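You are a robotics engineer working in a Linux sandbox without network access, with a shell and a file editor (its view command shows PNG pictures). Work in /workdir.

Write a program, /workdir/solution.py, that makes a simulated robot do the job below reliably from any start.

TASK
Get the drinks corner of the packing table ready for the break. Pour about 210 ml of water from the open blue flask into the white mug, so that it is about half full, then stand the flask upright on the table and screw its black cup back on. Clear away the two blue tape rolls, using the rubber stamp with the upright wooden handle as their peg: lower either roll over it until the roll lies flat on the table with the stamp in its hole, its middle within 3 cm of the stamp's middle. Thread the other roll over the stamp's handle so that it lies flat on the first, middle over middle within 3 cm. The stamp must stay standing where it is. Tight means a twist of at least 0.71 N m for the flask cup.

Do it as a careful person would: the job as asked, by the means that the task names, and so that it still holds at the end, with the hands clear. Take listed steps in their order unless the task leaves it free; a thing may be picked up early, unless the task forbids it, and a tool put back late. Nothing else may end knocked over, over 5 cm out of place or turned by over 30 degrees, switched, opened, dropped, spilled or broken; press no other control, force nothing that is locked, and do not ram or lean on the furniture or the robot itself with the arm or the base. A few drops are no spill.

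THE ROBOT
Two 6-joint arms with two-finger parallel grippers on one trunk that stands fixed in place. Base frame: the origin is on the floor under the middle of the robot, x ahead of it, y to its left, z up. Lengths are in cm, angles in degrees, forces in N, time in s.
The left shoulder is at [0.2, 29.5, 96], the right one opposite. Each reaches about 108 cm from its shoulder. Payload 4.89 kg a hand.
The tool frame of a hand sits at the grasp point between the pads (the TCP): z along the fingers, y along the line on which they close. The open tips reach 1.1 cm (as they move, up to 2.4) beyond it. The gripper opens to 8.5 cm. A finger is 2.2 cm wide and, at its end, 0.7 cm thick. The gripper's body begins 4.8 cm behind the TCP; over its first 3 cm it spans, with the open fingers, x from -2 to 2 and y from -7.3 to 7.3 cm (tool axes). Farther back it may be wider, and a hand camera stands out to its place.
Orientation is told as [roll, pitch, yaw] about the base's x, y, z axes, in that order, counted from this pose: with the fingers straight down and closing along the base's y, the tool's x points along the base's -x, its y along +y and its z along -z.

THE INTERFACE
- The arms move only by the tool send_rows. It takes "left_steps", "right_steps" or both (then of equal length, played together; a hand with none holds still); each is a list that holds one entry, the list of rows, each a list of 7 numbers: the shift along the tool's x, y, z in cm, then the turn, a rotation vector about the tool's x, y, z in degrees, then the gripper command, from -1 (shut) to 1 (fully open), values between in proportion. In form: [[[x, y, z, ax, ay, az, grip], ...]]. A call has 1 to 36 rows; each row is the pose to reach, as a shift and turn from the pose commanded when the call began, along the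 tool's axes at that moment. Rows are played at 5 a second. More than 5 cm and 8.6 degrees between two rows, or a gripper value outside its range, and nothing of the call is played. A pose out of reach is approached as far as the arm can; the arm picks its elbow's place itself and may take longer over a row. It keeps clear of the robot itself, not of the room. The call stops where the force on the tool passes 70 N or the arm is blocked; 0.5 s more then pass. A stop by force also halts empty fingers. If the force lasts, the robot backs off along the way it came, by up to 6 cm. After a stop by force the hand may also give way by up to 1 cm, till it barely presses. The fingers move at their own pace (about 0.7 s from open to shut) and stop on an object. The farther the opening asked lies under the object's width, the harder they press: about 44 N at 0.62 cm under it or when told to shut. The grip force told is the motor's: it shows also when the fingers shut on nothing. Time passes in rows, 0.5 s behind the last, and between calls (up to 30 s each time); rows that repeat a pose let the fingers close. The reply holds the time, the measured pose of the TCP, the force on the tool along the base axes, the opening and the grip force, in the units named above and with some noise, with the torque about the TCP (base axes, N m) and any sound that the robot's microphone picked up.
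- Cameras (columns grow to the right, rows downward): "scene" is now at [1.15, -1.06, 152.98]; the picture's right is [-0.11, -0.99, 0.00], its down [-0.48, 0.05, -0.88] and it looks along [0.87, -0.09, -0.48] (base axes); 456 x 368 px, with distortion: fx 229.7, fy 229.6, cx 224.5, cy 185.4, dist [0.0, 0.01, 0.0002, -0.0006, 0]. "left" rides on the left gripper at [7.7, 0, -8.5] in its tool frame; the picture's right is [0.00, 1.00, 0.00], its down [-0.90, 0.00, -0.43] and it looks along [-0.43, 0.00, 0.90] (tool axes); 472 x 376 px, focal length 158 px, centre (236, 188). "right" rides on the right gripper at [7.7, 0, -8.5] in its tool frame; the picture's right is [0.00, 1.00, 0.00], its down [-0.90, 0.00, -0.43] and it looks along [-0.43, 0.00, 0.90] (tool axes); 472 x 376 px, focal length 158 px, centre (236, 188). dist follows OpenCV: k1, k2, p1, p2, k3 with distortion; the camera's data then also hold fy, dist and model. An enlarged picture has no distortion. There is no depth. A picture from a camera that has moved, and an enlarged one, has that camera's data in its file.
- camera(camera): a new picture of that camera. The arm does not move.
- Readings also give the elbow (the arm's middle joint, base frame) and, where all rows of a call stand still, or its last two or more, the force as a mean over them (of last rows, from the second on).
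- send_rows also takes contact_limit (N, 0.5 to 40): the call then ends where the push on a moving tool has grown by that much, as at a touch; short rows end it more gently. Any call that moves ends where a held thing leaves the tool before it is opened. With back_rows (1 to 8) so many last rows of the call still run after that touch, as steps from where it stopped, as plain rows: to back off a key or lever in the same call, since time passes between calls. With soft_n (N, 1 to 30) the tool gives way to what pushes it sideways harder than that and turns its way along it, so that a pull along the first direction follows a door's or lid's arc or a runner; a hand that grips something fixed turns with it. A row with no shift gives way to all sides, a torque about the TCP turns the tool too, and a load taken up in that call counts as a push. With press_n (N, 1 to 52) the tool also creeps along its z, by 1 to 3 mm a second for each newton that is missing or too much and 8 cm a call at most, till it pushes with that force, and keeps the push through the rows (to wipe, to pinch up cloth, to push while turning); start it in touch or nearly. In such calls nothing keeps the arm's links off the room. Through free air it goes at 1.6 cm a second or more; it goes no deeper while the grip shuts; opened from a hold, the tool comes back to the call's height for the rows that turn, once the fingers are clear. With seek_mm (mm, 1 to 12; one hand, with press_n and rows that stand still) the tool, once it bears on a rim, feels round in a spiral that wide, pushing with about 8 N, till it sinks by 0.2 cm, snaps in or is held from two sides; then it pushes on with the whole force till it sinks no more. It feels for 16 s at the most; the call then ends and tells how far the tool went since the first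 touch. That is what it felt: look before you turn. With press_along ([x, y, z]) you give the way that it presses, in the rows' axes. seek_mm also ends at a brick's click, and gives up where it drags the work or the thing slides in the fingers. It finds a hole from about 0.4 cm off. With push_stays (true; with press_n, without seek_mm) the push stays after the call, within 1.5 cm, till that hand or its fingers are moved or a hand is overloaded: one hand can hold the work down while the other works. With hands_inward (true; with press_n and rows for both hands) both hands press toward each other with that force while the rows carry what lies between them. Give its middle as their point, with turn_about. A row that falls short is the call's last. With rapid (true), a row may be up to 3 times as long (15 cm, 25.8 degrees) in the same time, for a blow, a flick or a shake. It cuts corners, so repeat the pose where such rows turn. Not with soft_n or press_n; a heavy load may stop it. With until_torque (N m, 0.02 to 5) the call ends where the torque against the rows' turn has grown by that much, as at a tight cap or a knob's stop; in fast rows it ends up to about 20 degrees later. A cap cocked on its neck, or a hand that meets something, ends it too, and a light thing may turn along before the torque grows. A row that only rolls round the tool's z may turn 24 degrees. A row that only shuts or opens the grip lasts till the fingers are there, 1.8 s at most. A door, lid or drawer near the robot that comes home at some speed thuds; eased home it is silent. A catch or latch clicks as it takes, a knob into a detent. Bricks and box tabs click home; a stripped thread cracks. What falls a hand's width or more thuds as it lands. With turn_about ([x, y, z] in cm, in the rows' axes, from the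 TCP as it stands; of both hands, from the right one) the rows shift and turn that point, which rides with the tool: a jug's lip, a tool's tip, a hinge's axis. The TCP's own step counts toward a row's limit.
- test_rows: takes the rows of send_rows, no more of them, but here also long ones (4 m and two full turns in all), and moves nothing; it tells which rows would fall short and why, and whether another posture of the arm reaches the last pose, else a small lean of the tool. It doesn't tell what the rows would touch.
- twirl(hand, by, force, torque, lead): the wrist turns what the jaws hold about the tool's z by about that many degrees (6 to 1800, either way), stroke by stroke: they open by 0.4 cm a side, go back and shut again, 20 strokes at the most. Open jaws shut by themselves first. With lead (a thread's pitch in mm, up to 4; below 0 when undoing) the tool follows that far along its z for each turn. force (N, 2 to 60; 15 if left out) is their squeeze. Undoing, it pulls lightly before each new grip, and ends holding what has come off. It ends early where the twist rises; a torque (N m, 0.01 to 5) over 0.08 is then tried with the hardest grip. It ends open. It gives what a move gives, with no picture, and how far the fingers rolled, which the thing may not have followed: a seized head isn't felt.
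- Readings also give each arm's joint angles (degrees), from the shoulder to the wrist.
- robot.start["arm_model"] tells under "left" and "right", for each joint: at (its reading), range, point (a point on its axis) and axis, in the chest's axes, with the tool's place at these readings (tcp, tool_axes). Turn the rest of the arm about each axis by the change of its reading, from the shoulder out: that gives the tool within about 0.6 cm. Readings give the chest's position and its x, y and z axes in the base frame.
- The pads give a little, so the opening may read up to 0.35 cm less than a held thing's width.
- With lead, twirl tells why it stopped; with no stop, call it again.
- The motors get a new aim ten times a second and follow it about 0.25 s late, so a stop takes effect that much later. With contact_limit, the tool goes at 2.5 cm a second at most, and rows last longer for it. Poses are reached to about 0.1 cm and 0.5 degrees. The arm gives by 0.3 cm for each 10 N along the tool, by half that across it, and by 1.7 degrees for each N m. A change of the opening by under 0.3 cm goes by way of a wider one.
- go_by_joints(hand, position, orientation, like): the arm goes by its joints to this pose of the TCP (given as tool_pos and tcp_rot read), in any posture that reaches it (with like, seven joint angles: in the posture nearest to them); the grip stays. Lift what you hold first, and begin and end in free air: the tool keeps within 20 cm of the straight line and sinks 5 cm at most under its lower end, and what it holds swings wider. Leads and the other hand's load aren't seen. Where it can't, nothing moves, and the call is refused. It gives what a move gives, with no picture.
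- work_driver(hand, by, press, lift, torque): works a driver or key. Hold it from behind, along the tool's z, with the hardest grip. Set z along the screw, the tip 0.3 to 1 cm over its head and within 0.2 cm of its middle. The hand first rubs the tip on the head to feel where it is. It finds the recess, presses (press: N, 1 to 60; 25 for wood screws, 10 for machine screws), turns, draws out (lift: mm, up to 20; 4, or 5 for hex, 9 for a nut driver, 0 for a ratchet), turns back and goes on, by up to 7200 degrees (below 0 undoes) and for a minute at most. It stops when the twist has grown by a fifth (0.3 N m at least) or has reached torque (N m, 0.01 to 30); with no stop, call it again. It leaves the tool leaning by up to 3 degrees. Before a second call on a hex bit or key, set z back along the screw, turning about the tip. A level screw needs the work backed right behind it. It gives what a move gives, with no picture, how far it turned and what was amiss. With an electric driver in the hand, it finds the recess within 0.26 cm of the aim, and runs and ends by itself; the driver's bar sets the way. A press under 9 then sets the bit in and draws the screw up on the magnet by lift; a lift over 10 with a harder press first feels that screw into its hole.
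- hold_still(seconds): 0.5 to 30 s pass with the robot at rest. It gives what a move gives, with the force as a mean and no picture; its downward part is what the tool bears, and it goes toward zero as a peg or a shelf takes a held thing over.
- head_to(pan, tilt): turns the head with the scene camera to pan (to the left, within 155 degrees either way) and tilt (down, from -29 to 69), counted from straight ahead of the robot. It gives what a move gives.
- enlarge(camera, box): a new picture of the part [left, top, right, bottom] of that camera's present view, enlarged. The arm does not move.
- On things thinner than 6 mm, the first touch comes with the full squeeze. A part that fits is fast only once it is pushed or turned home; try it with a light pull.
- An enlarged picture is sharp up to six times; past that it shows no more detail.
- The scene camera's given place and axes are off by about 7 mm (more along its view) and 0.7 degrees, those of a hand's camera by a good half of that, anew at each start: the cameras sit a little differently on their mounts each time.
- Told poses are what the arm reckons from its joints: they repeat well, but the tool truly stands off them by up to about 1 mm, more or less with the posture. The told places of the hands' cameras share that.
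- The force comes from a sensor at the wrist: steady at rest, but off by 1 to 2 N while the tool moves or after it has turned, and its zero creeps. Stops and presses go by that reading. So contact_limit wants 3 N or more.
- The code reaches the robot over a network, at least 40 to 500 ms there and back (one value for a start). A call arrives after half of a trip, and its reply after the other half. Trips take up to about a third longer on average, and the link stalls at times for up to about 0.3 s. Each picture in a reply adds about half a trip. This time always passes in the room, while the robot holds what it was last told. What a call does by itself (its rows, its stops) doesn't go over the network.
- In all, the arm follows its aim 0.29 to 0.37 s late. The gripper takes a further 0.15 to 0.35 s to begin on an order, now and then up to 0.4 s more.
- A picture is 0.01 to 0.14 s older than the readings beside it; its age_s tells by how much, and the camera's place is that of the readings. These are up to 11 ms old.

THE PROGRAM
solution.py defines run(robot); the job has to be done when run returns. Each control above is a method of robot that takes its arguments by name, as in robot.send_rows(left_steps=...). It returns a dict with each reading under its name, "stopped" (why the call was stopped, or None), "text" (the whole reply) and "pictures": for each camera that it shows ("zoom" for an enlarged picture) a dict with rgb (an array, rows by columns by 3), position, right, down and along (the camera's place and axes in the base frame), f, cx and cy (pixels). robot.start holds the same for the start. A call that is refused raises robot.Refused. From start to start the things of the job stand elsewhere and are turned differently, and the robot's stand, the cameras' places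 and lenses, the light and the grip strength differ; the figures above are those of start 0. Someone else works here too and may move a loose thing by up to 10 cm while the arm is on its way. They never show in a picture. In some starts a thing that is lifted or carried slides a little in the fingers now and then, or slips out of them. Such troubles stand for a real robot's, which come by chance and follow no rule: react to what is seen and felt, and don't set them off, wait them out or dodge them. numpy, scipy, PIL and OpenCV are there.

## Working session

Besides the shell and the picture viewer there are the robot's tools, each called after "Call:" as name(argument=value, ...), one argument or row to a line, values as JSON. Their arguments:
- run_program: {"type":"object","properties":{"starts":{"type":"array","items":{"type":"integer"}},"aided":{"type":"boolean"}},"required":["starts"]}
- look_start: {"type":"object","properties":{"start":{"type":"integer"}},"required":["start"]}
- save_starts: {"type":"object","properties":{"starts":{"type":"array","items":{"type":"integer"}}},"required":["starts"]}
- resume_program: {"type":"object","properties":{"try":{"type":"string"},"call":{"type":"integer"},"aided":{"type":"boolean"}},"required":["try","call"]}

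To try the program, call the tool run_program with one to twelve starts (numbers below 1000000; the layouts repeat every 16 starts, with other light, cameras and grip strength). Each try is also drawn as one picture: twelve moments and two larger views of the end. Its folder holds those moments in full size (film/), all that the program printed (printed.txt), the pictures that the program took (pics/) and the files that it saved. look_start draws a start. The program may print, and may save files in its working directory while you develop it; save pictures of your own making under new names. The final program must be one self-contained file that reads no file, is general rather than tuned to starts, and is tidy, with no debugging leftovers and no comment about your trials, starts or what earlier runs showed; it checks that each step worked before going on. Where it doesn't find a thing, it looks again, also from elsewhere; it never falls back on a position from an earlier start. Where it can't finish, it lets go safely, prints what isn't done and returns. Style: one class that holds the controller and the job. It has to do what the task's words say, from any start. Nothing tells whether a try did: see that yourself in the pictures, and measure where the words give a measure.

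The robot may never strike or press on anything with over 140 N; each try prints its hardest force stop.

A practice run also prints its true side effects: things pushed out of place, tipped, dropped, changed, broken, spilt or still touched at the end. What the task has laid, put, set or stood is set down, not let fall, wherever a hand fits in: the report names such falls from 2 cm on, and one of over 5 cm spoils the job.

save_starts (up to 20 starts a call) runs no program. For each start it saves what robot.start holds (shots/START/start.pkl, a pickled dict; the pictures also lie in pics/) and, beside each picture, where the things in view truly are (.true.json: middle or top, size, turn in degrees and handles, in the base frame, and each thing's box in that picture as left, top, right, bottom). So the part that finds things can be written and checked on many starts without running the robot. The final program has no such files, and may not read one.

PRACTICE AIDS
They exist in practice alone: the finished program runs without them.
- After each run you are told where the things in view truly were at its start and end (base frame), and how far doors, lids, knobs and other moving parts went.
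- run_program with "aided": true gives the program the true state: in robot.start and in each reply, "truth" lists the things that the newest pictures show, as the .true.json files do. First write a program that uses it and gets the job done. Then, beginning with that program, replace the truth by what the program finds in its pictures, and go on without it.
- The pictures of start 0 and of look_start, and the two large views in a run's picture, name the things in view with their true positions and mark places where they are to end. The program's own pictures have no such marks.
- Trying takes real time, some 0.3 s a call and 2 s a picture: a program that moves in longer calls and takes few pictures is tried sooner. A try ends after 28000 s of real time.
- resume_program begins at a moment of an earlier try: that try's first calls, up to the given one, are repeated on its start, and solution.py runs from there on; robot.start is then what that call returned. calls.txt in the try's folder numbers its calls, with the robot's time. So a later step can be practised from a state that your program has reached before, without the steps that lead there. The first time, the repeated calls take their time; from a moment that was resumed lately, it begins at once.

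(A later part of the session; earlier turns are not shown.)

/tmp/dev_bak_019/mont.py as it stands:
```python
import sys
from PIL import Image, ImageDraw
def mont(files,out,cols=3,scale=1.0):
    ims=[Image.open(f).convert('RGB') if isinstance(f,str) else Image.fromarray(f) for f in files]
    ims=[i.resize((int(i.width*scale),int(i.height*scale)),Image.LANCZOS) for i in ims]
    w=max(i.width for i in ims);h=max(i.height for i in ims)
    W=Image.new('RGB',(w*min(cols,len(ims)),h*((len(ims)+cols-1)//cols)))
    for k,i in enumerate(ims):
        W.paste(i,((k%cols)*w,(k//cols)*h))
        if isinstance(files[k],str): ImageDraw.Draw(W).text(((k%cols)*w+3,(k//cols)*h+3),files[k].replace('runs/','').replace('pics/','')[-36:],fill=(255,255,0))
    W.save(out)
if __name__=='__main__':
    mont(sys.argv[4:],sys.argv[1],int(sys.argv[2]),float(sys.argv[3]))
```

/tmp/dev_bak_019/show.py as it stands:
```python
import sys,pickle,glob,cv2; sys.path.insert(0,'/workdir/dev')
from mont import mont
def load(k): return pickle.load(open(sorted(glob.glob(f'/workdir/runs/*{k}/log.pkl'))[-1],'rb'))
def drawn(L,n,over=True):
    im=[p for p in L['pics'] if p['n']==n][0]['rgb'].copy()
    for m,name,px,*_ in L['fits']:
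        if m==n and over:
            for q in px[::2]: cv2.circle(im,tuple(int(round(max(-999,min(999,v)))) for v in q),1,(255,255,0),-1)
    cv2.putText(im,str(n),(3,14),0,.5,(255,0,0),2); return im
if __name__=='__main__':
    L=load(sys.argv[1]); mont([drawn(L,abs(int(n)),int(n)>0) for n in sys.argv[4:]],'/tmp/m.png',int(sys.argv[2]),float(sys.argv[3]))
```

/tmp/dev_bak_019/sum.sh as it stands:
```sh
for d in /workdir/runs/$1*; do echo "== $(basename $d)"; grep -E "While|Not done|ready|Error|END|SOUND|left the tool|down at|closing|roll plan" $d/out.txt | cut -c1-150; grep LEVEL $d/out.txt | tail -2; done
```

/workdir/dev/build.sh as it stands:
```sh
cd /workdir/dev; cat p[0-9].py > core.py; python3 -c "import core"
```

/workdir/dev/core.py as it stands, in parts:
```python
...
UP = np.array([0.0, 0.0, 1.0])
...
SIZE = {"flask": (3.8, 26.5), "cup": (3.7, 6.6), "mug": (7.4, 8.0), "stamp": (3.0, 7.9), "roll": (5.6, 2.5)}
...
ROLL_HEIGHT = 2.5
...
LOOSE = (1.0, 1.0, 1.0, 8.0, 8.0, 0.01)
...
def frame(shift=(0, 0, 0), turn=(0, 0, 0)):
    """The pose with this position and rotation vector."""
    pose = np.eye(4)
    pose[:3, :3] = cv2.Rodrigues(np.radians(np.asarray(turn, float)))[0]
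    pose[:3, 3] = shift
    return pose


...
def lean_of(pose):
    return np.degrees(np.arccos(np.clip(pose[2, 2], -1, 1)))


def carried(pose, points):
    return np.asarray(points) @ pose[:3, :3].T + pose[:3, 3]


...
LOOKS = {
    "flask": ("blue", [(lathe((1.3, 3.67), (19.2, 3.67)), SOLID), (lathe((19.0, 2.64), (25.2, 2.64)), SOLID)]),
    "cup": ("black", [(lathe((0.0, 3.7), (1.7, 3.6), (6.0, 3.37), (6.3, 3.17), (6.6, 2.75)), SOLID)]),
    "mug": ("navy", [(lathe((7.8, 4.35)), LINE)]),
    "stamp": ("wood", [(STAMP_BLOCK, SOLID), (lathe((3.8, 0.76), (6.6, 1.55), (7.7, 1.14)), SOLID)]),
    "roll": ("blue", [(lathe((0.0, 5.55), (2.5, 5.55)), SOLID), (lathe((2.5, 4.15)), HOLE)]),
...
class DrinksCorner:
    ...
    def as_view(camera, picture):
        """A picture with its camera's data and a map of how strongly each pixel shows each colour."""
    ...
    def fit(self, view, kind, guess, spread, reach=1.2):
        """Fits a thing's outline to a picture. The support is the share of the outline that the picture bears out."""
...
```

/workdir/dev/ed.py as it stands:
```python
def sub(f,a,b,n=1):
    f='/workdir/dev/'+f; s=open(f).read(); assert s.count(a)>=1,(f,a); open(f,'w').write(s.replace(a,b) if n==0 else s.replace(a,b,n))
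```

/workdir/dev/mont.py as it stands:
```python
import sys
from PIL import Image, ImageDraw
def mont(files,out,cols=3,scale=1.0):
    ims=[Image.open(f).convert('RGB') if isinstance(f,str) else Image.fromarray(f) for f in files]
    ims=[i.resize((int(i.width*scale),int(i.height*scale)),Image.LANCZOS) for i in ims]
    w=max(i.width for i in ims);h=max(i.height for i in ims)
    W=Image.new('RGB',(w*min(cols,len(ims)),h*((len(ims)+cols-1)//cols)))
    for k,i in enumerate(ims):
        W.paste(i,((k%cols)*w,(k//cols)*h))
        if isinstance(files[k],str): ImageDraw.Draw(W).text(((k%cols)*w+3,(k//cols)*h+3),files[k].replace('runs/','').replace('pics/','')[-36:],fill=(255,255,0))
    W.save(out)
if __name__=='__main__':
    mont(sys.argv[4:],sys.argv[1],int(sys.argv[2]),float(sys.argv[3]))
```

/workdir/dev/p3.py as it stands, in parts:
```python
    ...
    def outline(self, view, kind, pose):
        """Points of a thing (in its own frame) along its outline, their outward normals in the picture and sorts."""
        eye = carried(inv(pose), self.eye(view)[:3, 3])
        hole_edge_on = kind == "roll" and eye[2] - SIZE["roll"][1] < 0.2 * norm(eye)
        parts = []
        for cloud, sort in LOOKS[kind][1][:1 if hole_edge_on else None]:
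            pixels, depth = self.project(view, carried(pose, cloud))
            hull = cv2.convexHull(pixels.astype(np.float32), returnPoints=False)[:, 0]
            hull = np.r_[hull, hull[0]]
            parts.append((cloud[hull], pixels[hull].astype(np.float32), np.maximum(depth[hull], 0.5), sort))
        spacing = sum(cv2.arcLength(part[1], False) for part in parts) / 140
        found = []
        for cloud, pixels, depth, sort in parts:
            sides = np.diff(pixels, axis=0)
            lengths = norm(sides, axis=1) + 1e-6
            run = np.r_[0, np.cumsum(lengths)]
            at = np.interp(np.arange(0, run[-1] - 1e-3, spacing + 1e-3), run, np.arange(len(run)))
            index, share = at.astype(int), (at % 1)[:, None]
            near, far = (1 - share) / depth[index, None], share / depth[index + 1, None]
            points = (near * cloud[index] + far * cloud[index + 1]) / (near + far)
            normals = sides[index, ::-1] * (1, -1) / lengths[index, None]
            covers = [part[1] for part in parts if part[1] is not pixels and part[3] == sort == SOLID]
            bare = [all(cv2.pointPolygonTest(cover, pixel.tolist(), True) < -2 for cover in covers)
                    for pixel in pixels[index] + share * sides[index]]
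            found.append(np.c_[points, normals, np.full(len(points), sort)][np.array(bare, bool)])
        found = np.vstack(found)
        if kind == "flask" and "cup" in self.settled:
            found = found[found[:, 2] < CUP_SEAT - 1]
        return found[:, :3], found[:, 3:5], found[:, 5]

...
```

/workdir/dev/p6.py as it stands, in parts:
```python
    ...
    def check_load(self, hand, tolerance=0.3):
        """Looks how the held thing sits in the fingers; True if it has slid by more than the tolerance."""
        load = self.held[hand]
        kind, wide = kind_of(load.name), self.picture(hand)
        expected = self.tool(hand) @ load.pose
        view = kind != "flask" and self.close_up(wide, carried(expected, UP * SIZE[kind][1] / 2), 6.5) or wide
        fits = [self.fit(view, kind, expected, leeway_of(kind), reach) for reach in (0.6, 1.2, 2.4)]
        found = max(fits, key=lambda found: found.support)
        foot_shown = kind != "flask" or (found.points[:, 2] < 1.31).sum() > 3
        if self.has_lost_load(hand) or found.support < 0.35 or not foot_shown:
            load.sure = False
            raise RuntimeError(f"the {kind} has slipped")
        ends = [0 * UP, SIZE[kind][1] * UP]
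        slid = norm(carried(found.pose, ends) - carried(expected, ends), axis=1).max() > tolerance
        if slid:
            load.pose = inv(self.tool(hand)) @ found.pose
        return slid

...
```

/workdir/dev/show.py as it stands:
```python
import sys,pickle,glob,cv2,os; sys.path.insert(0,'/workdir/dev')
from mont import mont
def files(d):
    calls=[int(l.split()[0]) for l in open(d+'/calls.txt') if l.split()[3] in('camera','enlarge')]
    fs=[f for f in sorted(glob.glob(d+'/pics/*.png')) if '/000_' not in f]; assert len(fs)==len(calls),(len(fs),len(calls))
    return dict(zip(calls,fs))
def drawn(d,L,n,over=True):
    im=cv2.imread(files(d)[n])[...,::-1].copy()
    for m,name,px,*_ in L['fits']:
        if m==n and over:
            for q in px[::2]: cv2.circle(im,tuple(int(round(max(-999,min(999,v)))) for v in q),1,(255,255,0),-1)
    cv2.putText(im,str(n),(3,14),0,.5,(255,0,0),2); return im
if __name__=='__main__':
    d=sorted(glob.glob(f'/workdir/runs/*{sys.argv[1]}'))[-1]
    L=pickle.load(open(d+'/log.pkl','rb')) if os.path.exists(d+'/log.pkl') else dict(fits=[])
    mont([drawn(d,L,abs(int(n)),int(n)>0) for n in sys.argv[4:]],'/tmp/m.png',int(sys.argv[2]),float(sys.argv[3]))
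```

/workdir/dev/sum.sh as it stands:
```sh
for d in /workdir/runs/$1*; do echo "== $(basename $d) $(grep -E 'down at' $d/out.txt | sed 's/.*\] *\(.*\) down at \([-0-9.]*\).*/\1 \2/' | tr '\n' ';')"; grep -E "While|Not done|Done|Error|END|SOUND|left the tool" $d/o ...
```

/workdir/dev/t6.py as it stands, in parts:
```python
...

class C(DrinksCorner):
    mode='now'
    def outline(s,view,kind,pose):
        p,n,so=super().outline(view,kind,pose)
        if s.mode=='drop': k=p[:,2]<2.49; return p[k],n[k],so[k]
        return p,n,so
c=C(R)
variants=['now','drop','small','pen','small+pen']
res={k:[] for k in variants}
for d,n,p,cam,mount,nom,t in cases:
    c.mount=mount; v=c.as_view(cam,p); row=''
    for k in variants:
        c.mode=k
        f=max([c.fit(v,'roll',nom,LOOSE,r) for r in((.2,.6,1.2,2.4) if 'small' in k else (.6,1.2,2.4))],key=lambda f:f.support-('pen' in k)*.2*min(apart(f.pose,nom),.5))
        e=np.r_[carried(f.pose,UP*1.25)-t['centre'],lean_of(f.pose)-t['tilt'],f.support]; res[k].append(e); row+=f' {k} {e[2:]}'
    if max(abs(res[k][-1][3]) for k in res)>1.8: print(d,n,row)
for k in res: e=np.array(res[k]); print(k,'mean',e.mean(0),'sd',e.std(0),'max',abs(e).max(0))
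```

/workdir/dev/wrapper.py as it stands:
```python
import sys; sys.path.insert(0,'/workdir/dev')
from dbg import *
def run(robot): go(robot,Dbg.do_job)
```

```bash
cd /workdir; python3 - <<'EOF'
s=open('dev/t6.py').read()
i=s.index('class C(')
s=s[:i]+'''
class C(DrinksCorner):
    mode='now'
    def outline(s,view,kind,pose):
        p,n,so=super().outline(view,kind,pose)
        eye=carried(inv(pose),s.eye(view)[:3,3])
        if 'drop' in s.mode and abs(eye[2]-2.5)<.2*norm(eye): k=p[:,2]<2.49; return p[k],n[k],so[k]
        return p,n,so
c=C(R)
variants=['now','drop','drop small']
for ang,sh in ((0,0),(8,0),(-8,0),(20,0),(-20,0),(0,.7),(0,-.7)):
  res={k:[] for k in variants}
  for d,n,p,cam,mount,nom,t in cases:
    c.mount=mount; v=c.as_view(cam,p); row=''
    g=nom@frame((sh*.7,0,1.6+sh*.7),(0,ang,0))@frame((0,0,-1.6))
    for k in variants:
        c.mode=k
        f=max([c.fit(v,'roll',g,LOOSE,r) for r in((.25,.6,1.2,2.4) if 'small' in k else (.6,1.2,2.4))],key=lambda f:f.support)
        e=np.r_[carried(f.pose,UP*1.25)-t['centre'],lean_of(f.pose)-t['tilt'],f.support]; res[k].append(e); row+=f' {k} {e[2:]}'
  for k in res: e=np.array(res[k]); print(ang,sh,k,'bad',(abs(e[:,3])>2.5).sum(),'mean',e.mean(0),'sd',e.std(0),'max',abs(e).max(0))
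'''
open('dev/t6.py','w').write(s)
EOF
python3 dev/t6.py; python3 dev/show.py 020_start33 2 1.5 353
```

```text
74
0 0 now bad 7 mean [-0.07 -0.   -0.04  0.1   0.86] sd [0.1  0.12 0.18 1.51 0.07] max [0.28 0.32 0.56 6.71 0.95]
0 0 drop bad 1 mean [-0.1   0.    0.02  0.32  0.97] sd [0.1  0.12 0.13 0.72 0.05] max [0.47 0.27 0.4  4.97 1.  ]
0 0 drop small bad 0 mean [-0.09  0.    0.02  0.27  0.97] sd [0.09 0.12 0.11 0.49 0.05] max [0.3  0.27 0.27 1.5  1.  ]
8 0 now bad 3 mean [-0.07 -0.   -0.01  0.08  0.86] sd [0.1  0.12 0.14 0.96 0.07] max [0.29 0.34 0.56 4.55 0.94]
8 0 drop bad 1 mean [-0.09  0.   -0.01  0.27  0.97] sd [0.09 0.12 0.13 0.88 0.05] max [0.3  0.27 0.54 6.65 1.  ]
8 0 drop small bad 0 mean [-0.09  0.    0.    0.2   0.97] sd [0.09 0.12 0.11 0.48 0.05] max [0.3  0.26 0.27 1.66 1.  ]
-8 0 now bad 5 mean [-0.07  0.   -0.03 -0.02  0.86] sd [0.09 0.12 0.17 1.32 0.07] max [0.28 0.27 0.56 6.48 0.95]
-8 0 drop bad 0 mean [-0.1   0.    0.05  0.42  0.97] sd [0.1  0.12 0.12 0.53 0.05] max [0.46 0.28 0.43 2.05 1.  ]
-8 0 drop small bad 0 mean [-0.1   0.    0.05  0.42  0.97] sd [0.1  0.12 0.12 0.51 0.05] max [0.46 0.27 0.43 2.05 1.  ]
20 0 now bad 3 mean [-0.07 -0.   -0.02  0.11  0.86] sd [0.1  0.13 0.15 1.12 0.08] max [0.31 0.39 0.54 6.68 0.99]
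20 0 drop bad 2 mean [-0.08 -0.01 -0.04  0.42  0.97] sd [0.1  0.14 0.13 0.86 0.06] max [0.31 0.49 0.61 5.23 1.  ]
20 0 drop small bad 2 mean [-0.08 -0.01 -0.04  0.42  0.97] sd [0.1  0.14 0.13 0.86 0.06] max [0.31 0.49 0.61 5.23 1.  ]
-20 0 now bad 7 mean [-0.07 -0.   -0.04  0.4   0.87] sd [0.1  0.12 0.18 1.67 0.07] max [0.31 0.39 0.56 6.66 0.99]
-20 0 drop bad 0 mean [-0.1   0.    0.09  0.78  0.97] sd [0.09 0.12 0.11 0.56 0.05] max [0.31 0.27 0.32 2.06 1.  ]
-20 0 drop small bad 0 mean [-0.1   0.    0.09  0.78  0.97] sd [0.09 0.12 0.11 0.56 0.05] max [0.31 0.27 0.32 2.06 1.  ]
0 0.7 now bad 6 mean [-0.07  0.   -0.03  0.03  0.86] sd [0.09 0.11 0.17 1.44 0.07] max [0.28 0.27 0.56 6.74 0.94]
0 0.7 drop bad 0 mean [-0.1   0.    0.04  0.31  0.97] sd [0.11 0.12 0.11 0.49 0.05] max [0.69 0.28 0.27 1.63 1.  ]
0 0.7 drop small bad 0 mean [-0.1   0.    0.04  0.29  0.97] sd [0.12 0.12 0.11 0.48 0.05] max [0.69 0.28 0.27 1.63 1.  ]
0 -0.7 now bad 8 mean [-0.07  0.   -0.05  0.17  0.86] sd [0.09 0.12 0.22 1.69 0.08] max [0.28 0.27 1.09 7.6  0.99]
0 -0.7 drop bad 1 mean [-0.09  0.    0.01  0.29  0.97] sd [0.1  0.12 0.13 0.82 0.05] max [0.45 0.26 0.49 5.96 1.  ]
0 -0.7 drop small bad 1 mean [-0.09  0.    0.02  0.3   0.97] sd [0.1  0.12 0.13 0.82 0.05] max [0.45 0.26 0.49 5.96 1.  ]
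```

```bash
cd /workdir/dev; python3 - <<'EOF'
from ed import sub
sub('p3.py','''        hole_edge_on = kind == "roll" and eye[2] - SIZE["roll"][1] < 0.2 * norm(eye)
        parts = []
        for cloud, sort in LOOKS[kind][1][:1 if hole_edge_on else None]:''','''        edge_on = kind == "roll" and eye[2] - ROLL_HEIGHT < 0.2 * norm(eye)
        parts = []
        for cloud, sort in LOOKS[kind][1][:1 if edge_on else None]:''')
sub('p3.py','''        found = np.vstack(found)
''','''        found = np.vstack(found)
        if edge_on:  # The top face shines at a grazing angle, so that its rim cannot be told.
            found = found[found[:, 2] < ROLL_HEIGHT - 0.01]
''')
sub('p6.py','for reach in (0.6, 1.2, 2.4)]','for reach in (0.25, 0.6, 1.2, 2.4)]')
EOF
tail -c 200 p5.py | cat -A | tail -4; head -3 p6.py; cd ..; sh dev/build.sh; cp dev/wrapper.py solution.py
```

```text
        if not ways:$
            raise RuntimeError("there is no room to pour")$
        return max(ways, key=lambda entry: entry[0])[1]$
$

    # ---------------------------------------------------------------- handling the things
```

Call:
run_program(
  starts=[47,48,49,50,51,52,53,54,55,56,57,58],
  aided=true,
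)

```text
start 47: the program ran to its end; ended at 462 s after 366 calls; force stops 0; side effects: none; picture: runs/021_start47/film.png
truly, at the start (base frame, cm): vacuum flask middle [67.3, -7.9, 102.6], turned -61.0 degrees; enamel mug middle [84.0, -25.1, 94.0], turned 173.0 degrees; packing table top top [87.8, 43.0, 90.0], turned -90.0 degrees; masking tape middle [86.2, 27.0, 91.2], turned 82.0 degrees; masking tape middle [87.0, -6.5, 91.2], turned 173.0 degrees
truly, at the end (base frame, cm): vacuum flask middle [64.2, -29.6, 102.6], turned -78.0 degrees; enamel mug middle [84.0, -25.1, 94.0], turned 173.0 degrees; packing table top top [87.8, 43.0, 90.0], turned -90.0 degrees; masking tape middle [64.6, 26.0, 91.2], turned 27.0 degrees; masking tape middle [64.6, 25.4, 93.7], turned -153.0 degrees; flask cup middle [64.2, -29.6, 113.2], turned 158.0 degrees
truly, parts that move: sandal strap turns from 0 (shut) to 125 (open) degrees: -0 at the start, -0 to -0 on the way, -0 at the end; sandal strap turns from 0 (shut) to 125 (open) degrees: -0 at the start, -0 to -0 on the way, -0 at the end; spray bottle trigger turns from 0 (shut) to 20 (open) degrees: -0 at the start, -0 to -0 on the way, -0 at the end; desk fan vanes turns from 0 (shut) to 180 (open) degrees: 0 at the start, 0 to 0 on the way, 0 at the end; desk fan speed dial turns from 0 (shut) to 120 (open) degrees: 0 at the start, 0 to 0 on the way, 0 at the end; sandal strap turns from 0 (shut) to 125 (open) degrees: -0 at the start, -0 to -0 on the way, -0 at the end

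start 48: the program ran to its end; ended at 445 s after 372 calls; force stops 0; side effects: none; picture: runs/021_start48/film.png
truly, at the start (base frame, cm): vacuum flask middle [65.2, 5.0, 102.6], turned -88.0 degrees; enamel mug middle [83.1, -28.6, 94.0], turned -52.0 degrees; packing table top top [87.8, 48.0, 90.0], turned -90.0 degrees; masking tape middle [77.8, 31.8, 91.2], turned -110.0 degrees; masking tape middle [91.2, -5.9, 91.2], turned -98.0 degrees; flask cup middle [63.0, 15.0, 93.3], turned 180.0 degrees; rubber stamp middle [66.2, 29.3, 93.9], turned 180.0 degrees
truly, at the end (base frame, cm): vacuum flask middle [67.6, -14.0, 102.6], turned -110.0 degrees; enamel mug middle [83.1, -28.6, 94.0], turned -52.0 degrees; packing table top top [87.8, 48.0, 90.0], turned -90.0 degrees; masking tape middle [66.0, 29.5, 91.2], turned -143.0 degrees; masking tape middle [66.1, 29.0, 93.7], turned -66.0 degrees
truly, parts that move: sandal strap turns from 0 (shut) to 125 (open) degrees: -0 at the start, -0 to -0 on the way, -0 at the end; sandal strap turns from 0 (shut) to 125 (open) degrees: -0 at the start, -0 to -0 on the way, -0 at the end; spray bottle trigger turns from 0 (shut) to 20 (open) degrees: -0 at the start, -0 to -0 on the way, -0 at the end; desk fan vanes turns from 0 (shut) to 180 (open) degrees: 0 at the start, 0 to 0 on the way, 0 at the end; desk fan speed dial turns from 0 (shut) to 120 (open) degrees: 0 at the start, 0 to 0 on the way, 0 at the end; sandal strap turns from 0 (shut) to 125 (open) degrees: -0 at the start, -0 to -0 on the way, -0 at the end

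start 49: the program ran to its end; ended at 495 s after 350 calls; force stops 0; side effects: none; picture: runs/021_start49/film.png
truly, at the start (base frame, cm): vacuum flask middle [61.0, -14.9, 102.6], turned 174.0 degrees; enamel mug middle [79.3, -30.3, 94.0], turned 74.0 degrees; packing table top top [87.8, 43.0, 90.0], turned -90.0 degrees; masking tape middle [87.8, 16.3, 91.2], turned -119.0 degrees; masking tape middle [89.3, -7.4, 91.2], turned -173.0 degrees; flask cup middle [63.0, 10.0, 93.3], turned 180.0 degrees
truly, at the end (base frame, cm): vacuum flask middle [64.1, -18.7, 102.6], turned 169.0 degrees; enamel mug middle [79.3, -30.3, 94.0], turned 74.0 degrees; packing table top top [87.8, 43.0, 90.0], turned -90.0 degrees; masking tape middle [70.8, 8.7, 91.2], turned -125.0 degrees; masking tape middle [70.8, 8.1, 93.7], turned -86.0 degrees
truly, parts that move: sandal strap turns from 0 (shut) to 125 (open) degrees: -0 at the start, -0 to -0 on the way, -0 at the end; sandal strap turns from 0 (shut) to 125 (open) degrees: -0 at the start, -0 to -0 on the way, -0 at the end; spray bottle trigger turns from 0 (shut) to 20 (open) degrees: -0 at the start, -0 to -0 on the way, -0 at the end; desk fan vanes turns from 0 (shut) to 180 (open) degrees: 0 at the start, 0 to 0 on the way, 0 at the end; desk fan speed dial turns from 0 (shut) to 120 (open) degrees: 0 at the start, 0 to 0 on the way, 0 at the end; sandal strap turns from 0 (shut) to 125 (open) degrees: -0 at the start, -0 to -0 on the way, -0 at the end

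start 50: the program ran to its end; ended at 494 s after 428 calls; force stops 0; side effects: none; picture: runs/021_start50/film.png
truly, at the start (base frame, cm): vacuum flask middle [79.2, -18.8, 102.6], turned -72.0 degrees; enamel mug middle [85.1, -34.3, 94.0], turned 37.0 degrees; packing table top top [92.8, 38.0, 90.0], turned -90.0 degrees; masking tape middle [89.3, 6.3, 91.2], turned 92.0 degrees; masking tape middle [95.5, -13.2, 91.2], turned -74.0 degrees
truly, at the end (base frame, cm): vacuum flask middle [65.7, -41.0, 102.6], turned -90.0 degrees; enamel mug middle [85.1, -34.3, 94.0], turned 37.0 degrees; packing table top top [92.8, 38.0, 90.0], turned -90.0 degrees; masking tape middle [67.6, 24.0, 91.2], turned 64.0 degrees; masking tape middle [67.8, 24.0, 93.7], turned -37.0 degrees; flask cup middle [65.7, -41.0, 113.2], turned 176.0 degrees
truly, parts that move: sandal strap turns from 0 (shut) to 125 (open) degrees: -0 at the start, -0 to -0 on the way, -0 at the end; sandal strap turns from 0 (shut) to 125 (open) degrees: -0 at the start, -0 to -0 on the way, -0 at the end; desk fan vanes turns from 0 (shut) to 180 (open) degrees: 0 at the start, 0 to 0 on the way, 0 at the end; desk fan speed dial turns from 0 (shut) to 120 (open) degrees: 0 at the start, 0 to 0 on the way, 0 at the end; sandal strap turns from 0 (shut) to 125 (open) degrees: -0 at the start, -0 to -0 on the way, -0 at the end; spray bottle trigger turns from 0 (shut) to 20 (open) degrees: -0 at the start, -0 to -0 on the way, -0 at the end

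start 51: the program ran to its end; ended at 530 s after 389 calls; force stops 0; side effects: none; picture: runs/021_start51/film.png
truly, at the start (base frame, cm): vacuum flask middle [57.8, -9.0, 102.6], turned 8.0 degrees; enamel mug middle [64.3, -42.6, 94.0], turned -82.0 degrees; packing table top top [87.8, 38.0, 90.0], turned -90.0 degrees; masking tape middle [89.1, 24.3, 91.2], turned -4.0 degrees; masking tape middle [85.9, -15.6, 91.2], turned 70.0 degrees; flask cup middle [63.0, 5.0, 93.3], turned 180.0 degrees
truly, at the end (base frame, cm): vacuum flask middle [71.1, -23.8, 102.6], turned -22.0 degrees; enamel mug middle [64.3, -42.6, 94.0], turned -82.0 degrees; packing table top top [87.8, 38.0, 90.0], turned -90.0 degrees; masking tape middle [76.5, 16.9, 91.2], turned -48.0 degrees; masking tape middle [76.5, 17.4, 93.7], turned 82.0 degrees
truly, parts that move: sandal strap turns from 0 (shut) to 125 (open) degrees: -0 at the start, -0 to -0 on the way, -0 at the end; sandal strap turns from 0 (shut) to 125 (open) degrees: -0 at the start, -0 to -0 on the way, -0 at the end; sandal strap turns from 0 (shut) to 125 (open) degrees: -0 at the start, -0 to -0 on the way, -0 at the end; desk fan vanes turns from 0 (shut) to 180 (open) degrees: 0 at the start, 0 to 0 on the way, 0 at the end; desk fan speed dial turns from 0 (shut) to 120 (open) degrees: 0 at the start, 0 to 0 on the way, 0 at the end; spray bottle trigger turns from 0 (shut) to 20 (open) degrees: -0 at the start, -0 to -0 on the way, -0 at the end

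start 52: the program ran to its end; ended at 432 s after 354 calls; force stops 0; side effects: none; picture: runs/021_start52/film.png
truly, at the start (base frame, cm): vacuum flask middle [68.5, -10.0, 102.6], turned -116.0 degrees; enamel mug middle [65.3, -25.5, 94.0], turned -105.0 degrees; packing table top top [92.8, 43.0, 90.0], turned -90.0 degrees; masking tape middle [87.9, 12.2, 91.2], turned 120.0 degrees; masking tape middle [93.2, -5.5, 91.2], turned 169.0 degrees
truly, at the end (base frame, cm): vacuum flask middle [72.5, -39.0, 102.6], turned -105.0 degrees; enamel mug middle [65.3, -25.5, 94.0], turned -105.0 degrees; packing table top top [92.8, 43.0, 90.0], turned -90.0 degrees; masking tape middle [75.1, 19.1, 91.2], turned 132.0 degrees; masking tape middle [75.2, 19.0, 93.7], turned -179.0 degrees; flask cup middle [72.5, -39.0, 113.2], turned 152.0 degrees
truly, parts that move: sandal strap turns from 0 (shut) to 125 (open) degrees: -0 at the start, -0 to -0 on the way, -0 at the end; sandal strap turns from 0 (shut) to 125 (open) degrees: -0 at the start, -0 to -0 on the way, -0 at the end; desk fan vanes turns from 0 (shut) to 180 (open) degrees: 0 at the start, 0 to 0 on the way, 0 at the end; desk fan speed dial turns from 0 (shut) to 120 (open) degrees: 0 at the start, 0 to 0 on the way, 0 at the end; sandal strap turns from 0 (shut) to 125 (open) degrees: -0 at the start, -0 to -0 on the way, -0 at the end; spray bottle trigger turns from 0 (shut) to 20 (open) degrees: -0 at the start, -0 to -0 on the way, -0 at the end

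start 53: the program ran to its end; ended at 537 s after 438 calls; force stops 0; side effects: none; picture: runs/021_start53/film.png
truly, at the start (base frame, cm): vacuum flask middle [67.9, 0.3, 102.6], turned -177.0 degrees; enamel mug middle [59.7, -27.2, 94.0], turned 102.0 degrees; packing table top top [87.8, 48.0, 90.0], turned -90.0 degrees; masking tape middle [84.5, 15.7, 91.2], turned 14.0 degrees; masking tape middle [83.5, -0.3, 91.2], turned 176.0 degrees; flask cup middle [63.0, 15.0, 93.3], turned 180.0 degrees
truly, at the end (base frame, cm): vacuum flask middle [78.1, -27.9, 102.6], turned -135.0 degrees; enamel mug middle [59.7, -27.2, 94.0], turned 102.0 degrees; packing table top top [87.8, 48.0, 90.0], turned -90.0 degrees; masking tape middle [60.5, 36.3, 91.2], turned -14.0 degrees; masking tape middle [61.5, 35.8, 93.7], turned -155.0 degrees
truly, parts that move: sandal strap turns from 0 (shut) to 125 (open) degrees: -0 at the start, -0 to -0 on the way, -0 at the end; sandal strap turns from 0 (shut) to 125 (open) degrees: -0 at the start, -0 to -0 on the way, -0 at the end; spray bottle trigger turns from 0 (shut) to 20 (open) degrees: -0 at the start, -0 to -0 on the way, -0 at the end; desk fan vanes turns from 0 (shut) to 180 (open) degrees: 0 at the start, 0 to 0 on the way, 0 at the end; desk fan speed dial turns from 0 (shut) to 120 (open) degrees: 0 at the start, 0 to 0 on the way, 0 at the end; sandal strap turns from 0 (shut) to 125 (open) degrees: -0 at the start, -0 to -0 on the way, -0 at the end

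start 54: the program ran to its end; ended at 521 s after 374 calls; force stops 0; side effects: none; picture: runs/021_start54/film.png
truly, at the start (base frame, cm): vacuum flask middle [75.2, 23.6, 102.6], turned -4.0 degrees; enamel mug middle [82.3, -42.1, 94.0], turned 144.0 degrees; packing table top top [87.8, 43.0, 90.0], turned -90.0 degrees; masking tape middle [77.2, 7.6, 91.2], turned -93.0 degrees; masking tape middle [84.1, -10.4, 91.2], turned 72.0 degrees
truly, at the end (base frame, cm): vacuum flask middle [67.9, -28.9, 102.6], turned -25.0 degrees; enamel mug middle [82.3, -42.1, 94.0], turned 144.0 degrees; packing table top top [87.8, 43.0, 90.0], turned -90.0 degrees; masking tape middle [86.3, 17.8, 91.2], turned -66.0 degrees; masking tape middle [86.3, 18.3, 93.7], turned 106.0 degrees; flask cup middle [67.9, -28.9, 113.2], turned 145.0 degrees
truly, parts that move: sandal strap turns from 0 (shut) to 125 (open) degrees: -0 at the start, -0 to -0 on the way, -0 at the end; sandal strap turns from 0 (shut) to 125 (open) degrees: -0 at the start, -0 to -0 on the way, -0 at the end; spray bottle trigger turns from 0 (shut) to 20 (open) degrees: -0 at the start, -0 to -0 on the way, -0 at the end; desk fan vanes turns from 0 (shut) to 180 (open) degrees: 0 at the start, 0 to 0 on the way, 0 at the end; desk fan speed dial turns from 0 (shut) to 120 (open) degrees: 0 at the start, 0 to 0 on the way, 0 at the end; sandal strap turns from 0 (shut) to 125 (open) degrees: -0 at the start, -0 to -0 on the way, -0 at the end

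start 55: the program ran to its end; ended at 432 s after 362 calls; force stops 0; side effects: none; picture: runs/021_start55/film.png
truly, at the start (base frame, cm): vacuum flask middle [62.3, -10.4, 102.6], turned 156.0 degrees; enamel mug middle [69.9, -36.5, 94.0], turned 172.0 degrees; packing table top top [87.8, 38.0, 90.0], turned -90.0 degrees; masking tape middle [83.0, 8.7, 91.2], turned -170.0 degrees; masking tape middle [77.8, -14.8, 91.2], turned 70.0 degrees
truly, at the end (base frame, cm): vacuum flask middle [60.6, -24.0, 102.6], turned 133.0 degrees; enamel mug middle [69.9, -36.5, 94.0], turned 172.0 degrees; packing table top top [87.8, 38.0, 90.0], turned -90.0 degrees; masking tape middle [88.5, 18.8, 91.2], turned -148.0 degrees; masking tape middle [88.5, 18.9, 93.7], turned 107.0 degrees; flask cup middle [60.6, -24.0, 113.2], turned 167.0 degrees
truly, parts that move: sandal strap turns from 0 (shut) to 125 (open) degrees: -0 at the start, -0 to -0 on the way, -0 at the end; sandal strap turns from 0 (shut) to 125 (open) degrees: -0 at the start, -0 to -0 on the way, -0 at the end; sandal strap turns from 0 (shut) to 125 (open) degrees: -0 at the start, -0 to -0 on the way, -0 at the end; desk fan vanes turns from 0 (shut) to 180 (open) degrees: 0 at the start, 0 to 0 on the way, 0 at the end; desk fan speed dial turns from 0 (shut) to 120 (open) degrees: 0 at the start, 0 to 0 on the way, 0 at the end; spray bottle trigger turns from 0 (shut) to 20 (open) degrees: -0 at the start, -0 to -0 on the way, -0 at the end

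start 56: the program ran to its end; ended at 458 s after 357 calls; force stops 0; side effects: none; picture: runs/021_start56/film.png
truly, at the start (base frame, cm): vacuum flask middle [74.2, -14.5, 102.6], turned -66.0 degrees; enamel mug middle [69.1, -40.2, 94.0], turned 136.0 degrees; packing table top top [92.8, 38.0, 90.0], turned -90.0 degrees; masking tape middle [91.0, 18.8, 91.2], turned -176.0 degrees; masking tape middle [89.1, -14.8, 91.2], turned -66.0 degrees; flask cup middle [68.0, 5.0, 93.3], turned -180.0 degrees
truly, at the end (base frame, cm): vacuum flask middle [65.3, -26.8, 102.6], turned -77.0 degrees; enamel mug middle [69.1, -40.2, 94.0], turned 136.0 degrees; packing table top top [92.8, 38.0, 90.0], turned -90.0 degrees; masking tape middle [88.6, 0.2, 91.2], turned -31.0 degrees; masking tape middle [88.6, 0.7, 93.7], turned 148.0 degrees; flask cup middle [65.3, -26.8, 113.2], turned 166.0 degrees
truly, parts that move: sandal strap turns from 0 (shut) to 125 (open) degrees: -0 at the start, -0 to -0 on the way, -0 at the end; sandal strap turns from 0 (shut) to 125 (open) degrees: -0 at the start, -0 to -0 on the way, -0 at the end; desk fan vanes turns from 0 (shut) to 180 (open) degrees: 0 at the start, 0 to 0 on the way, 0 at the end; desk fan speed dial turns from 0 (shut) to 120 (open) degrees: 0 at the start, 0 to 0 on the way, 0 at the end; sandal strap turns from 0 (shut) to 125 (open) degrees: -0 at the start, -0 to -0 on the way, -0 at the end; spray bottle trigger turns from 0 (shut) to 20 (open) degrees: -0 at the start, -0 to -0 on the way, -0 at the end

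start 57: the program ran to its end; ended at 418 s after 352 calls; force stops 0; side effects: none; picture: runs/021_start57/film.png
truly, at the start (base frame, cm): vacuum flask middle [78.9, 7.3, 102.6], turned 82.0 degrees; enamel mug middle [58.1, -37.6, 94.0], turned 77.0 degrees; packing table top top [87.8, 43.0, 90.0], turned -90.0 degrees; masking tape middle [85.2, 28.4, 91.2], turned 144.0 degrees; masking tape middle [90.1, -7.0, 91.2], turned 78.0 degrees
truly, at the end (base frame, cm): vacuum flask middle [77.7, -29.5, 102.6], turned -37.0 degrees; enamel mug middle [58.1, -37.6, 94.0], turned 77.0 degrees; packing table top top [87.8, 43.0, 90.0], turned -90.0 degrees; masking tape middle [76.4, 16.5, 91.2], turned 105.0 degrees; masking tape middle [76.3, 16.5, 93.7], turned 70.0 degrees
truly, parts that move: sandal strap turns from 0 (shut) to 125 (open) degrees: -0 at the start, -0 to -0 on the way, -0 at the end; sandal strap turns from 0 (shut) to 125 (open) degrees: -0 at the start, -0 to -0 on the way, -0 at the end; spray bottle trigger turns from 0 (shut) to 20 (open) degrees: -0 at the start, -0 to -0 on the way, -0 at the end; desk fan vanes turns from 0 (shut) to 180 (open) degrees: 0 at the start, 0 to 0 on the way, 0 at the end; desk fan speed dial turns from 0 (shut) to 120 (open) degrees: 0 at the start, 0 to 0 on the way, 0 at the end; sandal strap turns from 0 (shut) to 125 (open) degrees: -0 at the start, -0 to -0 on the way, -0 at the end

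start 58: the program ran to its end; ended at 450 s after 347 calls; force stops 0; side effects: none; picture: runs/021_start58/film.png
truly, at the start (base frame, cm): vacuum flask middle [73.3, -6.3, 102.6], turned -37.0 degrees; enamel mug middle [72.6, -22.1, 94.0], turned -9.0 degrees; packing table top top [87.8, 38.0, 90.0], turned -90.0 degrees; masking tape middle [93.1, 0.3, 91.2], turned 156.0 degrees; masking tape middle [94.5, -15.7, 91.2], turned 111.0 degrees; flask cup middle [63.0, 5.0, 93.3], turned 180.0 degrees
truly, at the end (base frame, cm): vacuum flask middle [71.1, -41.6, 102.6], turned -42.0 degrees; enamel mug middle [72.6, -22.1, 94.0], turned -9.0 degrees; packing table top top [87.8, 38.0, 90.0], turned -90.0 degrees; masking tape middle [76.7, 17.5, 91.2], turned 167.0 degrees; masking tape middle [76.7, 17.0, 93.7], turned 169.0 degrees; flask cup middle [71.1, -41.6, 113.2], turned 151.0 degrees
truly, parts that move: sandal strap turns from 0 (shut) to 125 (open) degrees: -0 at the start, -0 to -0 on the way, -0 at the end; sandal strap turns from 0 (shut) to 125 (open) degrees: -0 at the start, -0 to -0 on the way, -0 at the end; spray bottle trigger turns from 0 (shut) to 20 (open) degrees: -0 at the start, -0 to -0 on the way, -0 at the end; sandal strap turns from 0 (shut) to 125 (open) degrees: -0 at the start, -0 to -0 on the way, -0 at the end; desk fan vanes turns from 0 (shut) to 180 (open) degrees: 0 at the start, 0 to 0 on the way, 0 at the end; desk fan speed dial turns from 0 (shut) to 120 (open) degrees: 0 at the start, 0 to 0 on the way, 0 at the end
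```

```bash
cd /workdir; sh dev/sum.sh 021; cat dev/slides.py | head -20; python3 dev/slides.py 021 | cut -c1-220 | head -40
```

```text
== 021_start47 flask 0.27;cup 5.48;roll 1 -0.07;roll 2 -0.07;
Done: about 208 ml in the mug, the flask closed tight and both rolls on the stamp.
[366 462s] END cpu 25
== 021_start48 flask 0.17;cup 0.46;roll 2 0.05;roll 1 0.09;
While trying to lay the first roll round the stamp: the roll is no longer where it was.
Done: about 213 ml in the mug, the flask closed tight and both rolls on the stamp.
[372 444s] END cpu 22
== 021_start49 flask 0.14;cup 0.4;roll 2 -0.05;roll 1 0.04;
Done: about 203 ml in the mug, the flask closed tight and both rolls on the stamp.
[350 495s] END cpu 23
== 021_start50 flask 0.17;flask 0.06;cup 0.39;roll 1 -0.01;roll 2 -0.0;
   [233] send_rows STOP stopped in row 12 (right hand): the held thing left the tool; the commanded pose is now th 8.52 0.0
[233 212s]   !! travel the right arm did not get through (stopped in row 12 (right hand): the held thing left the tool; the comman
While trying to screw the cup on: the right arm did not get through (stopped in row 12 (right hand): the held thing left the tool;
Done: about 214 ml in the mug, the flask closed tight and both rolls on the stamp.
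[428 494s] END cpu 34
== 021_start51 flask 0.2;cup 0.44;roll 1 0.22;roll 2 0.1;
   [230] send_rows STOP stopped in row 15 (right hand): the held thing left the tool; the commanded pose is now th 8.51 0.0
[230 252s]   !! travel the right arm did not get through (stopped in row 15 (right hand): the held thing left the tool; the comman
While trying to screw the cup on: the right arm did not get through (stopped in row 15 (right hand): the held thing left the tool;
Done: about 209 ml in the mug, the flask closed tight and both rolls on the stamp.
[389 530s] END cpu 27
== 021_start52 flask 0.21;cup 0.35;roll 1 0.05;roll 2 0.08;
Done: about 206 ml in the mug, the flask closed tight and both rolls on the stamp.
[354 432s] END cpu 23
== 021_start53 flask 0.34;cup 0.81;roll 1 0.08;roll 2 0.48;
   [234] send_rows STOP stopped in row 16 (right hand): the held thing left the tool; the commanded pose is now th 8.52 0.0
[234 230s]   !! travel the right arm did not get through (stopped in row 16 (right hand): the held thing left the tool; the comman
While trying to screw the cup on: the right arm did not get through (stopped in row 16 (right hand): the held thing left the tool;
   [259] send_rows STOP stopped in row 12 (right hand): the held thing left the tool; the commanded pose is now th 8.52 0.0
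[259 261s]   !! travel the right arm did not get through (stopped in row 12 (right hand): the held thing left the tool; the comman
While trying to screw the cup on: the right arm did not get through (stopped in row 12 (right hand): the held thing left the tool;
   [367] send_rows STOP stopped in row 8 (left hand): the held thing left the tool; the commanded pose is now the  0.0 8.52
[367 439s]   !! travel the left arm did not get through (stopped in row 8 (left hand): the held thing left the tool; the commanded
While trying to lay the first roll round the stamp: the left arm did not get through (stopped in row 8 (left hand): the held thing
Done: about 205 ml in the mug, the flask closed tight and both rolls on the stamp.
[438 537s] END cpu 33
== 021_start54 flask 0.32;cup 0.42;roll 2 0.1;roll 1 0.02;
Done: about 203 ml in the mug, the flask closed tight and both rolls on the stamp.
[374 520s] END cpu 27
== 021_start55 flask 0.27;cup 5.48;roll 1 0.18;roll 2 0.01;
Done: about 201 ml in the mug, the flask closed tight and both rolls on the stamp.
[362 432s] END cpu 28
== 021_start56 flask 0.15;cup 0.46;roll 2 0.09;roll 1 0.02;
Done: about 204 ml in the mug, the flask closed tight and both rolls on the stamp.
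[357 458s] END cpu 25
== 021_start57 flask 0.12;cup 0.43;roll 2 0.24;roll 1 -0.01;
Done: about 203 ml in the mug, the flask closed tight and both rolls on the stamp.
[352 418s] END cpu 25
== 021_start58 flask 0.09;cup 0.42;roll 1 -0.07;roll 2 -0.03;
Done: about 200 ml in the mug, the flask closed tight and both rolls on the stamp.
[347 450s] END cpu 23
import sys,glob,re,numpy as np
for f in sorted(glob.glob(f'/workdir/runs/{sys.argv[1]}*/out.txt')):
    for l in open(f):
        m=re.search(r'in hand (\w+).*sup ([\d.]+).*open ([\d.]+) rel \[(.*?)\] \[(.*?)\]',l)
        if m and float(m[3])>1:
            a,b=(np.array(m[k].split(),float) for k in (4,5))
            if np.linalg.norm(a)>.55 or np.linalg.norm(b)>2.6 or float(m[2])<.55: print(f[14:25],l.strip()[:200])
021_start48 [193 178s]   in hand flask right [ 68.26 -13.59  92.44] lean 4.7 yaw 25 sup 0.72 err [-0.1   0.08  0.15] TRUE slid [ 0.2  0.  -0.7] tilt 5 vs 1 open 7.25 rel [ 0.9  0.1 -0.6] [ 0.1 -3.4 -0. ]
021_start50 [380 421s]   in hand roll 1 right [89.    6.22 94.43] lean 2.7 yaw 31 sup 1.00 err [-0.04 -0.09  0.18] TRUE slid [-0.1  0.1 -0.4] tilt 3 vs 0 open 1.87 rel [-0.2  0.2 -0.2] [2.3 1.8 0. ]
021_start50 [383 426s]  in hand roll 1 right [ 67.47  24.15 102.02] lean 3.4 yaw -0 sup 0.84 err [-0.16  0.02  0.07] TRUE slid [ 0.1  0.1 -0.4] tilt 4 vs 0 open 1.87 rel [-0.2  0.1 -0.4] [0.9 3.1 0. ]
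021_start50 [388 428s]  in hand roll 1 right [67.51 24.03 99.75] lean 0.2 yaw 0 sup 0.88 err [-0.19  0.03  0.1 ] TRUE slid [ 0.1  0.1 -0.5] tilt 2 vs 3 open 1.87 rel [-0.2  0.2 -0.3] [1.  3.4 0. ]
021_start51 [195 208s]   in hand flask right [ 71.5  -23.65  92.32] lean 2.8 yaw 15 sup 0.74 err [ 0.03 -0.02  0.15] TRUE slid [ 0.1  0.  -1.2] tilt 4 vs 1 open 7.23 rel [ 0.6  0.  -1. ] [ 0.4 -2.2  0. ]
021_start53 [431 521s]  in hand roll 2 left [59.7  35.94 99.78] lean 1.4 yaw 1 sup 0.80 err [-0.98  0.12  0.13] TRUE slid [-0.1  0.   0.2] tilt 2 vs 2 open 2.04 rel [-1.2  0.1  0.3] [-0.4  2.2  0.2]
021_start55 [355 414s]  in hand roll 2 left [88.72 18.84 99.31] lean 3.6 yaw -0 sup 0.99 err [-0.06  0.06  0.05] TRUE slid [ 0.1  0.  -0.1] tilt 3 vs 1 open 1.91 rel [ 0.2  0.1 -0.1] [-0.7 -3.9 -0.1]
021_start57 [307 353s]  in hand roll 2 left [ 76.23  16.43 101.98] lean 3.6 yaw 1 sup 0.90 err [-0.24  0.05 -0.08] TRUE slid [ 0.2 -0.   0. ] tilt 4 vs 0 open 1.84 rel [ 0.   0.  -0.1] [-0.8 -3.2  0. ]
021_start57 [312 355s]  in hand roll 2 left [76.18 16.49 99.55] lean 0.9 yaw 1 sup 0.91 err [-0.24 -0.01 -0.  ] TRUE slid [ 0.2  0.  -0. ] tilt 1 vs 3 open 1.84 rel [ 0. -0. -0.] [-0.9 -3.8  0. ]
```

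```bash
cd /workdir; grep -E "in hand roll|down at|TRUE stamp|confirm stamp" runs/021_start53/out.txt | tail -12 | cut -c1-210; python3 dev/show.py 021_start53 2 1.5 426 431
```

```text
[377 449s]    confirm stamp scene [60.87 36.03 89.89] lean 0.0 yaw 0 sup 0.98 
[390 466s]   in hand roll 1 left [83.9  16.2  94.47] lean 0.2 yaw 30 sup 1.00 err [ 0.1  -0.   -0.08] TRUE slid [-0.2  0.   0.1] tilt 0 vs 0 open 2.0 rel [-0.   0.   0.1] [-0.1 -0.1 -0. ]
[393 471s]  in hand roll 1 left [ 60.73  36.36 101.91] lean 0.5 yaw -1 sup 0.96 err [ 0.14  0.05 -0.14] TRUE slid [-0.1 -0.   0.2] tilt 0 vs 0 open 2.0 rel [0. 0. 0.] [0.3 0.2 0. ]
[395 471s]  confirm stamp left [60.92 36.09 89.89] lean 0.0 yaw 0 sup 0.83 err [ 0.12 -0.01 -0.06]
[398 474s]  in hand roll 1 left [60.77 36.36 99.37] lean 0.5 yaw -1 sup 0.95 err [ 0.16  0.06 -0.08] TRUE slid [-0.1 -0.   0.2] tilt 1 vs 0 open 2.0 rel [0.  0.1 0.1] [ 0.2 -0.2 -0. ]
[401 485s]  roll 1 down at 0.08 [0.3, -0.3, 0.1] [59.88 40.82 93.04]
[411 494s]    confirm stamp scene [60.91 36.04 89.89] lean 0.0 yaw -1 sup 0.80 
[423 511s]   in hand roll 2 left [83.58 -0.2  94.43] lean 0.2 yaw -29 sup 1.00 err [ 0.08 -0.01 -0.02] TRUE slid [-0.1  0.1  0.1] tilt 0 vs 0 open 2.04 rel [-0.1  0.1  0.1] [ 0.4 -0.   0. ]
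[426 518s]  in hand roll 2 left [ 60.66  35.79 101.94] lean 1.6 yaw 0 sup 0.71 err [ 0.08  0.02 -0.21] TRUE slid [-0.1 -0.   0.1] tilt 1 vs 0 open 2.04 rel [-0.1 -0.  -0.1] [-1.7  1.   0. ]
[428 518s]  confirm stamp left [60.97 36.09 89.89] lean 0.0 yaw -0 sup 0.76 err [ 0.17 -0.01 -0.06]
[431 521s]  in hand roll 2 left [59.7  35.94 99.78] lean 1.4 yaw 1 sup 0.80 err [-0.98  0.12  0.13] TRUE slid [-0.1  0.   0.2] tilt 2 vs 2 open 2.04 rel [-1.2  0.1  0.3] [-0.4  2.2  0.2]
[433 529s]  roll 2 down at 0.48 [0.5, -0.5, 0.5] [60.81 31.28 95.69]
```

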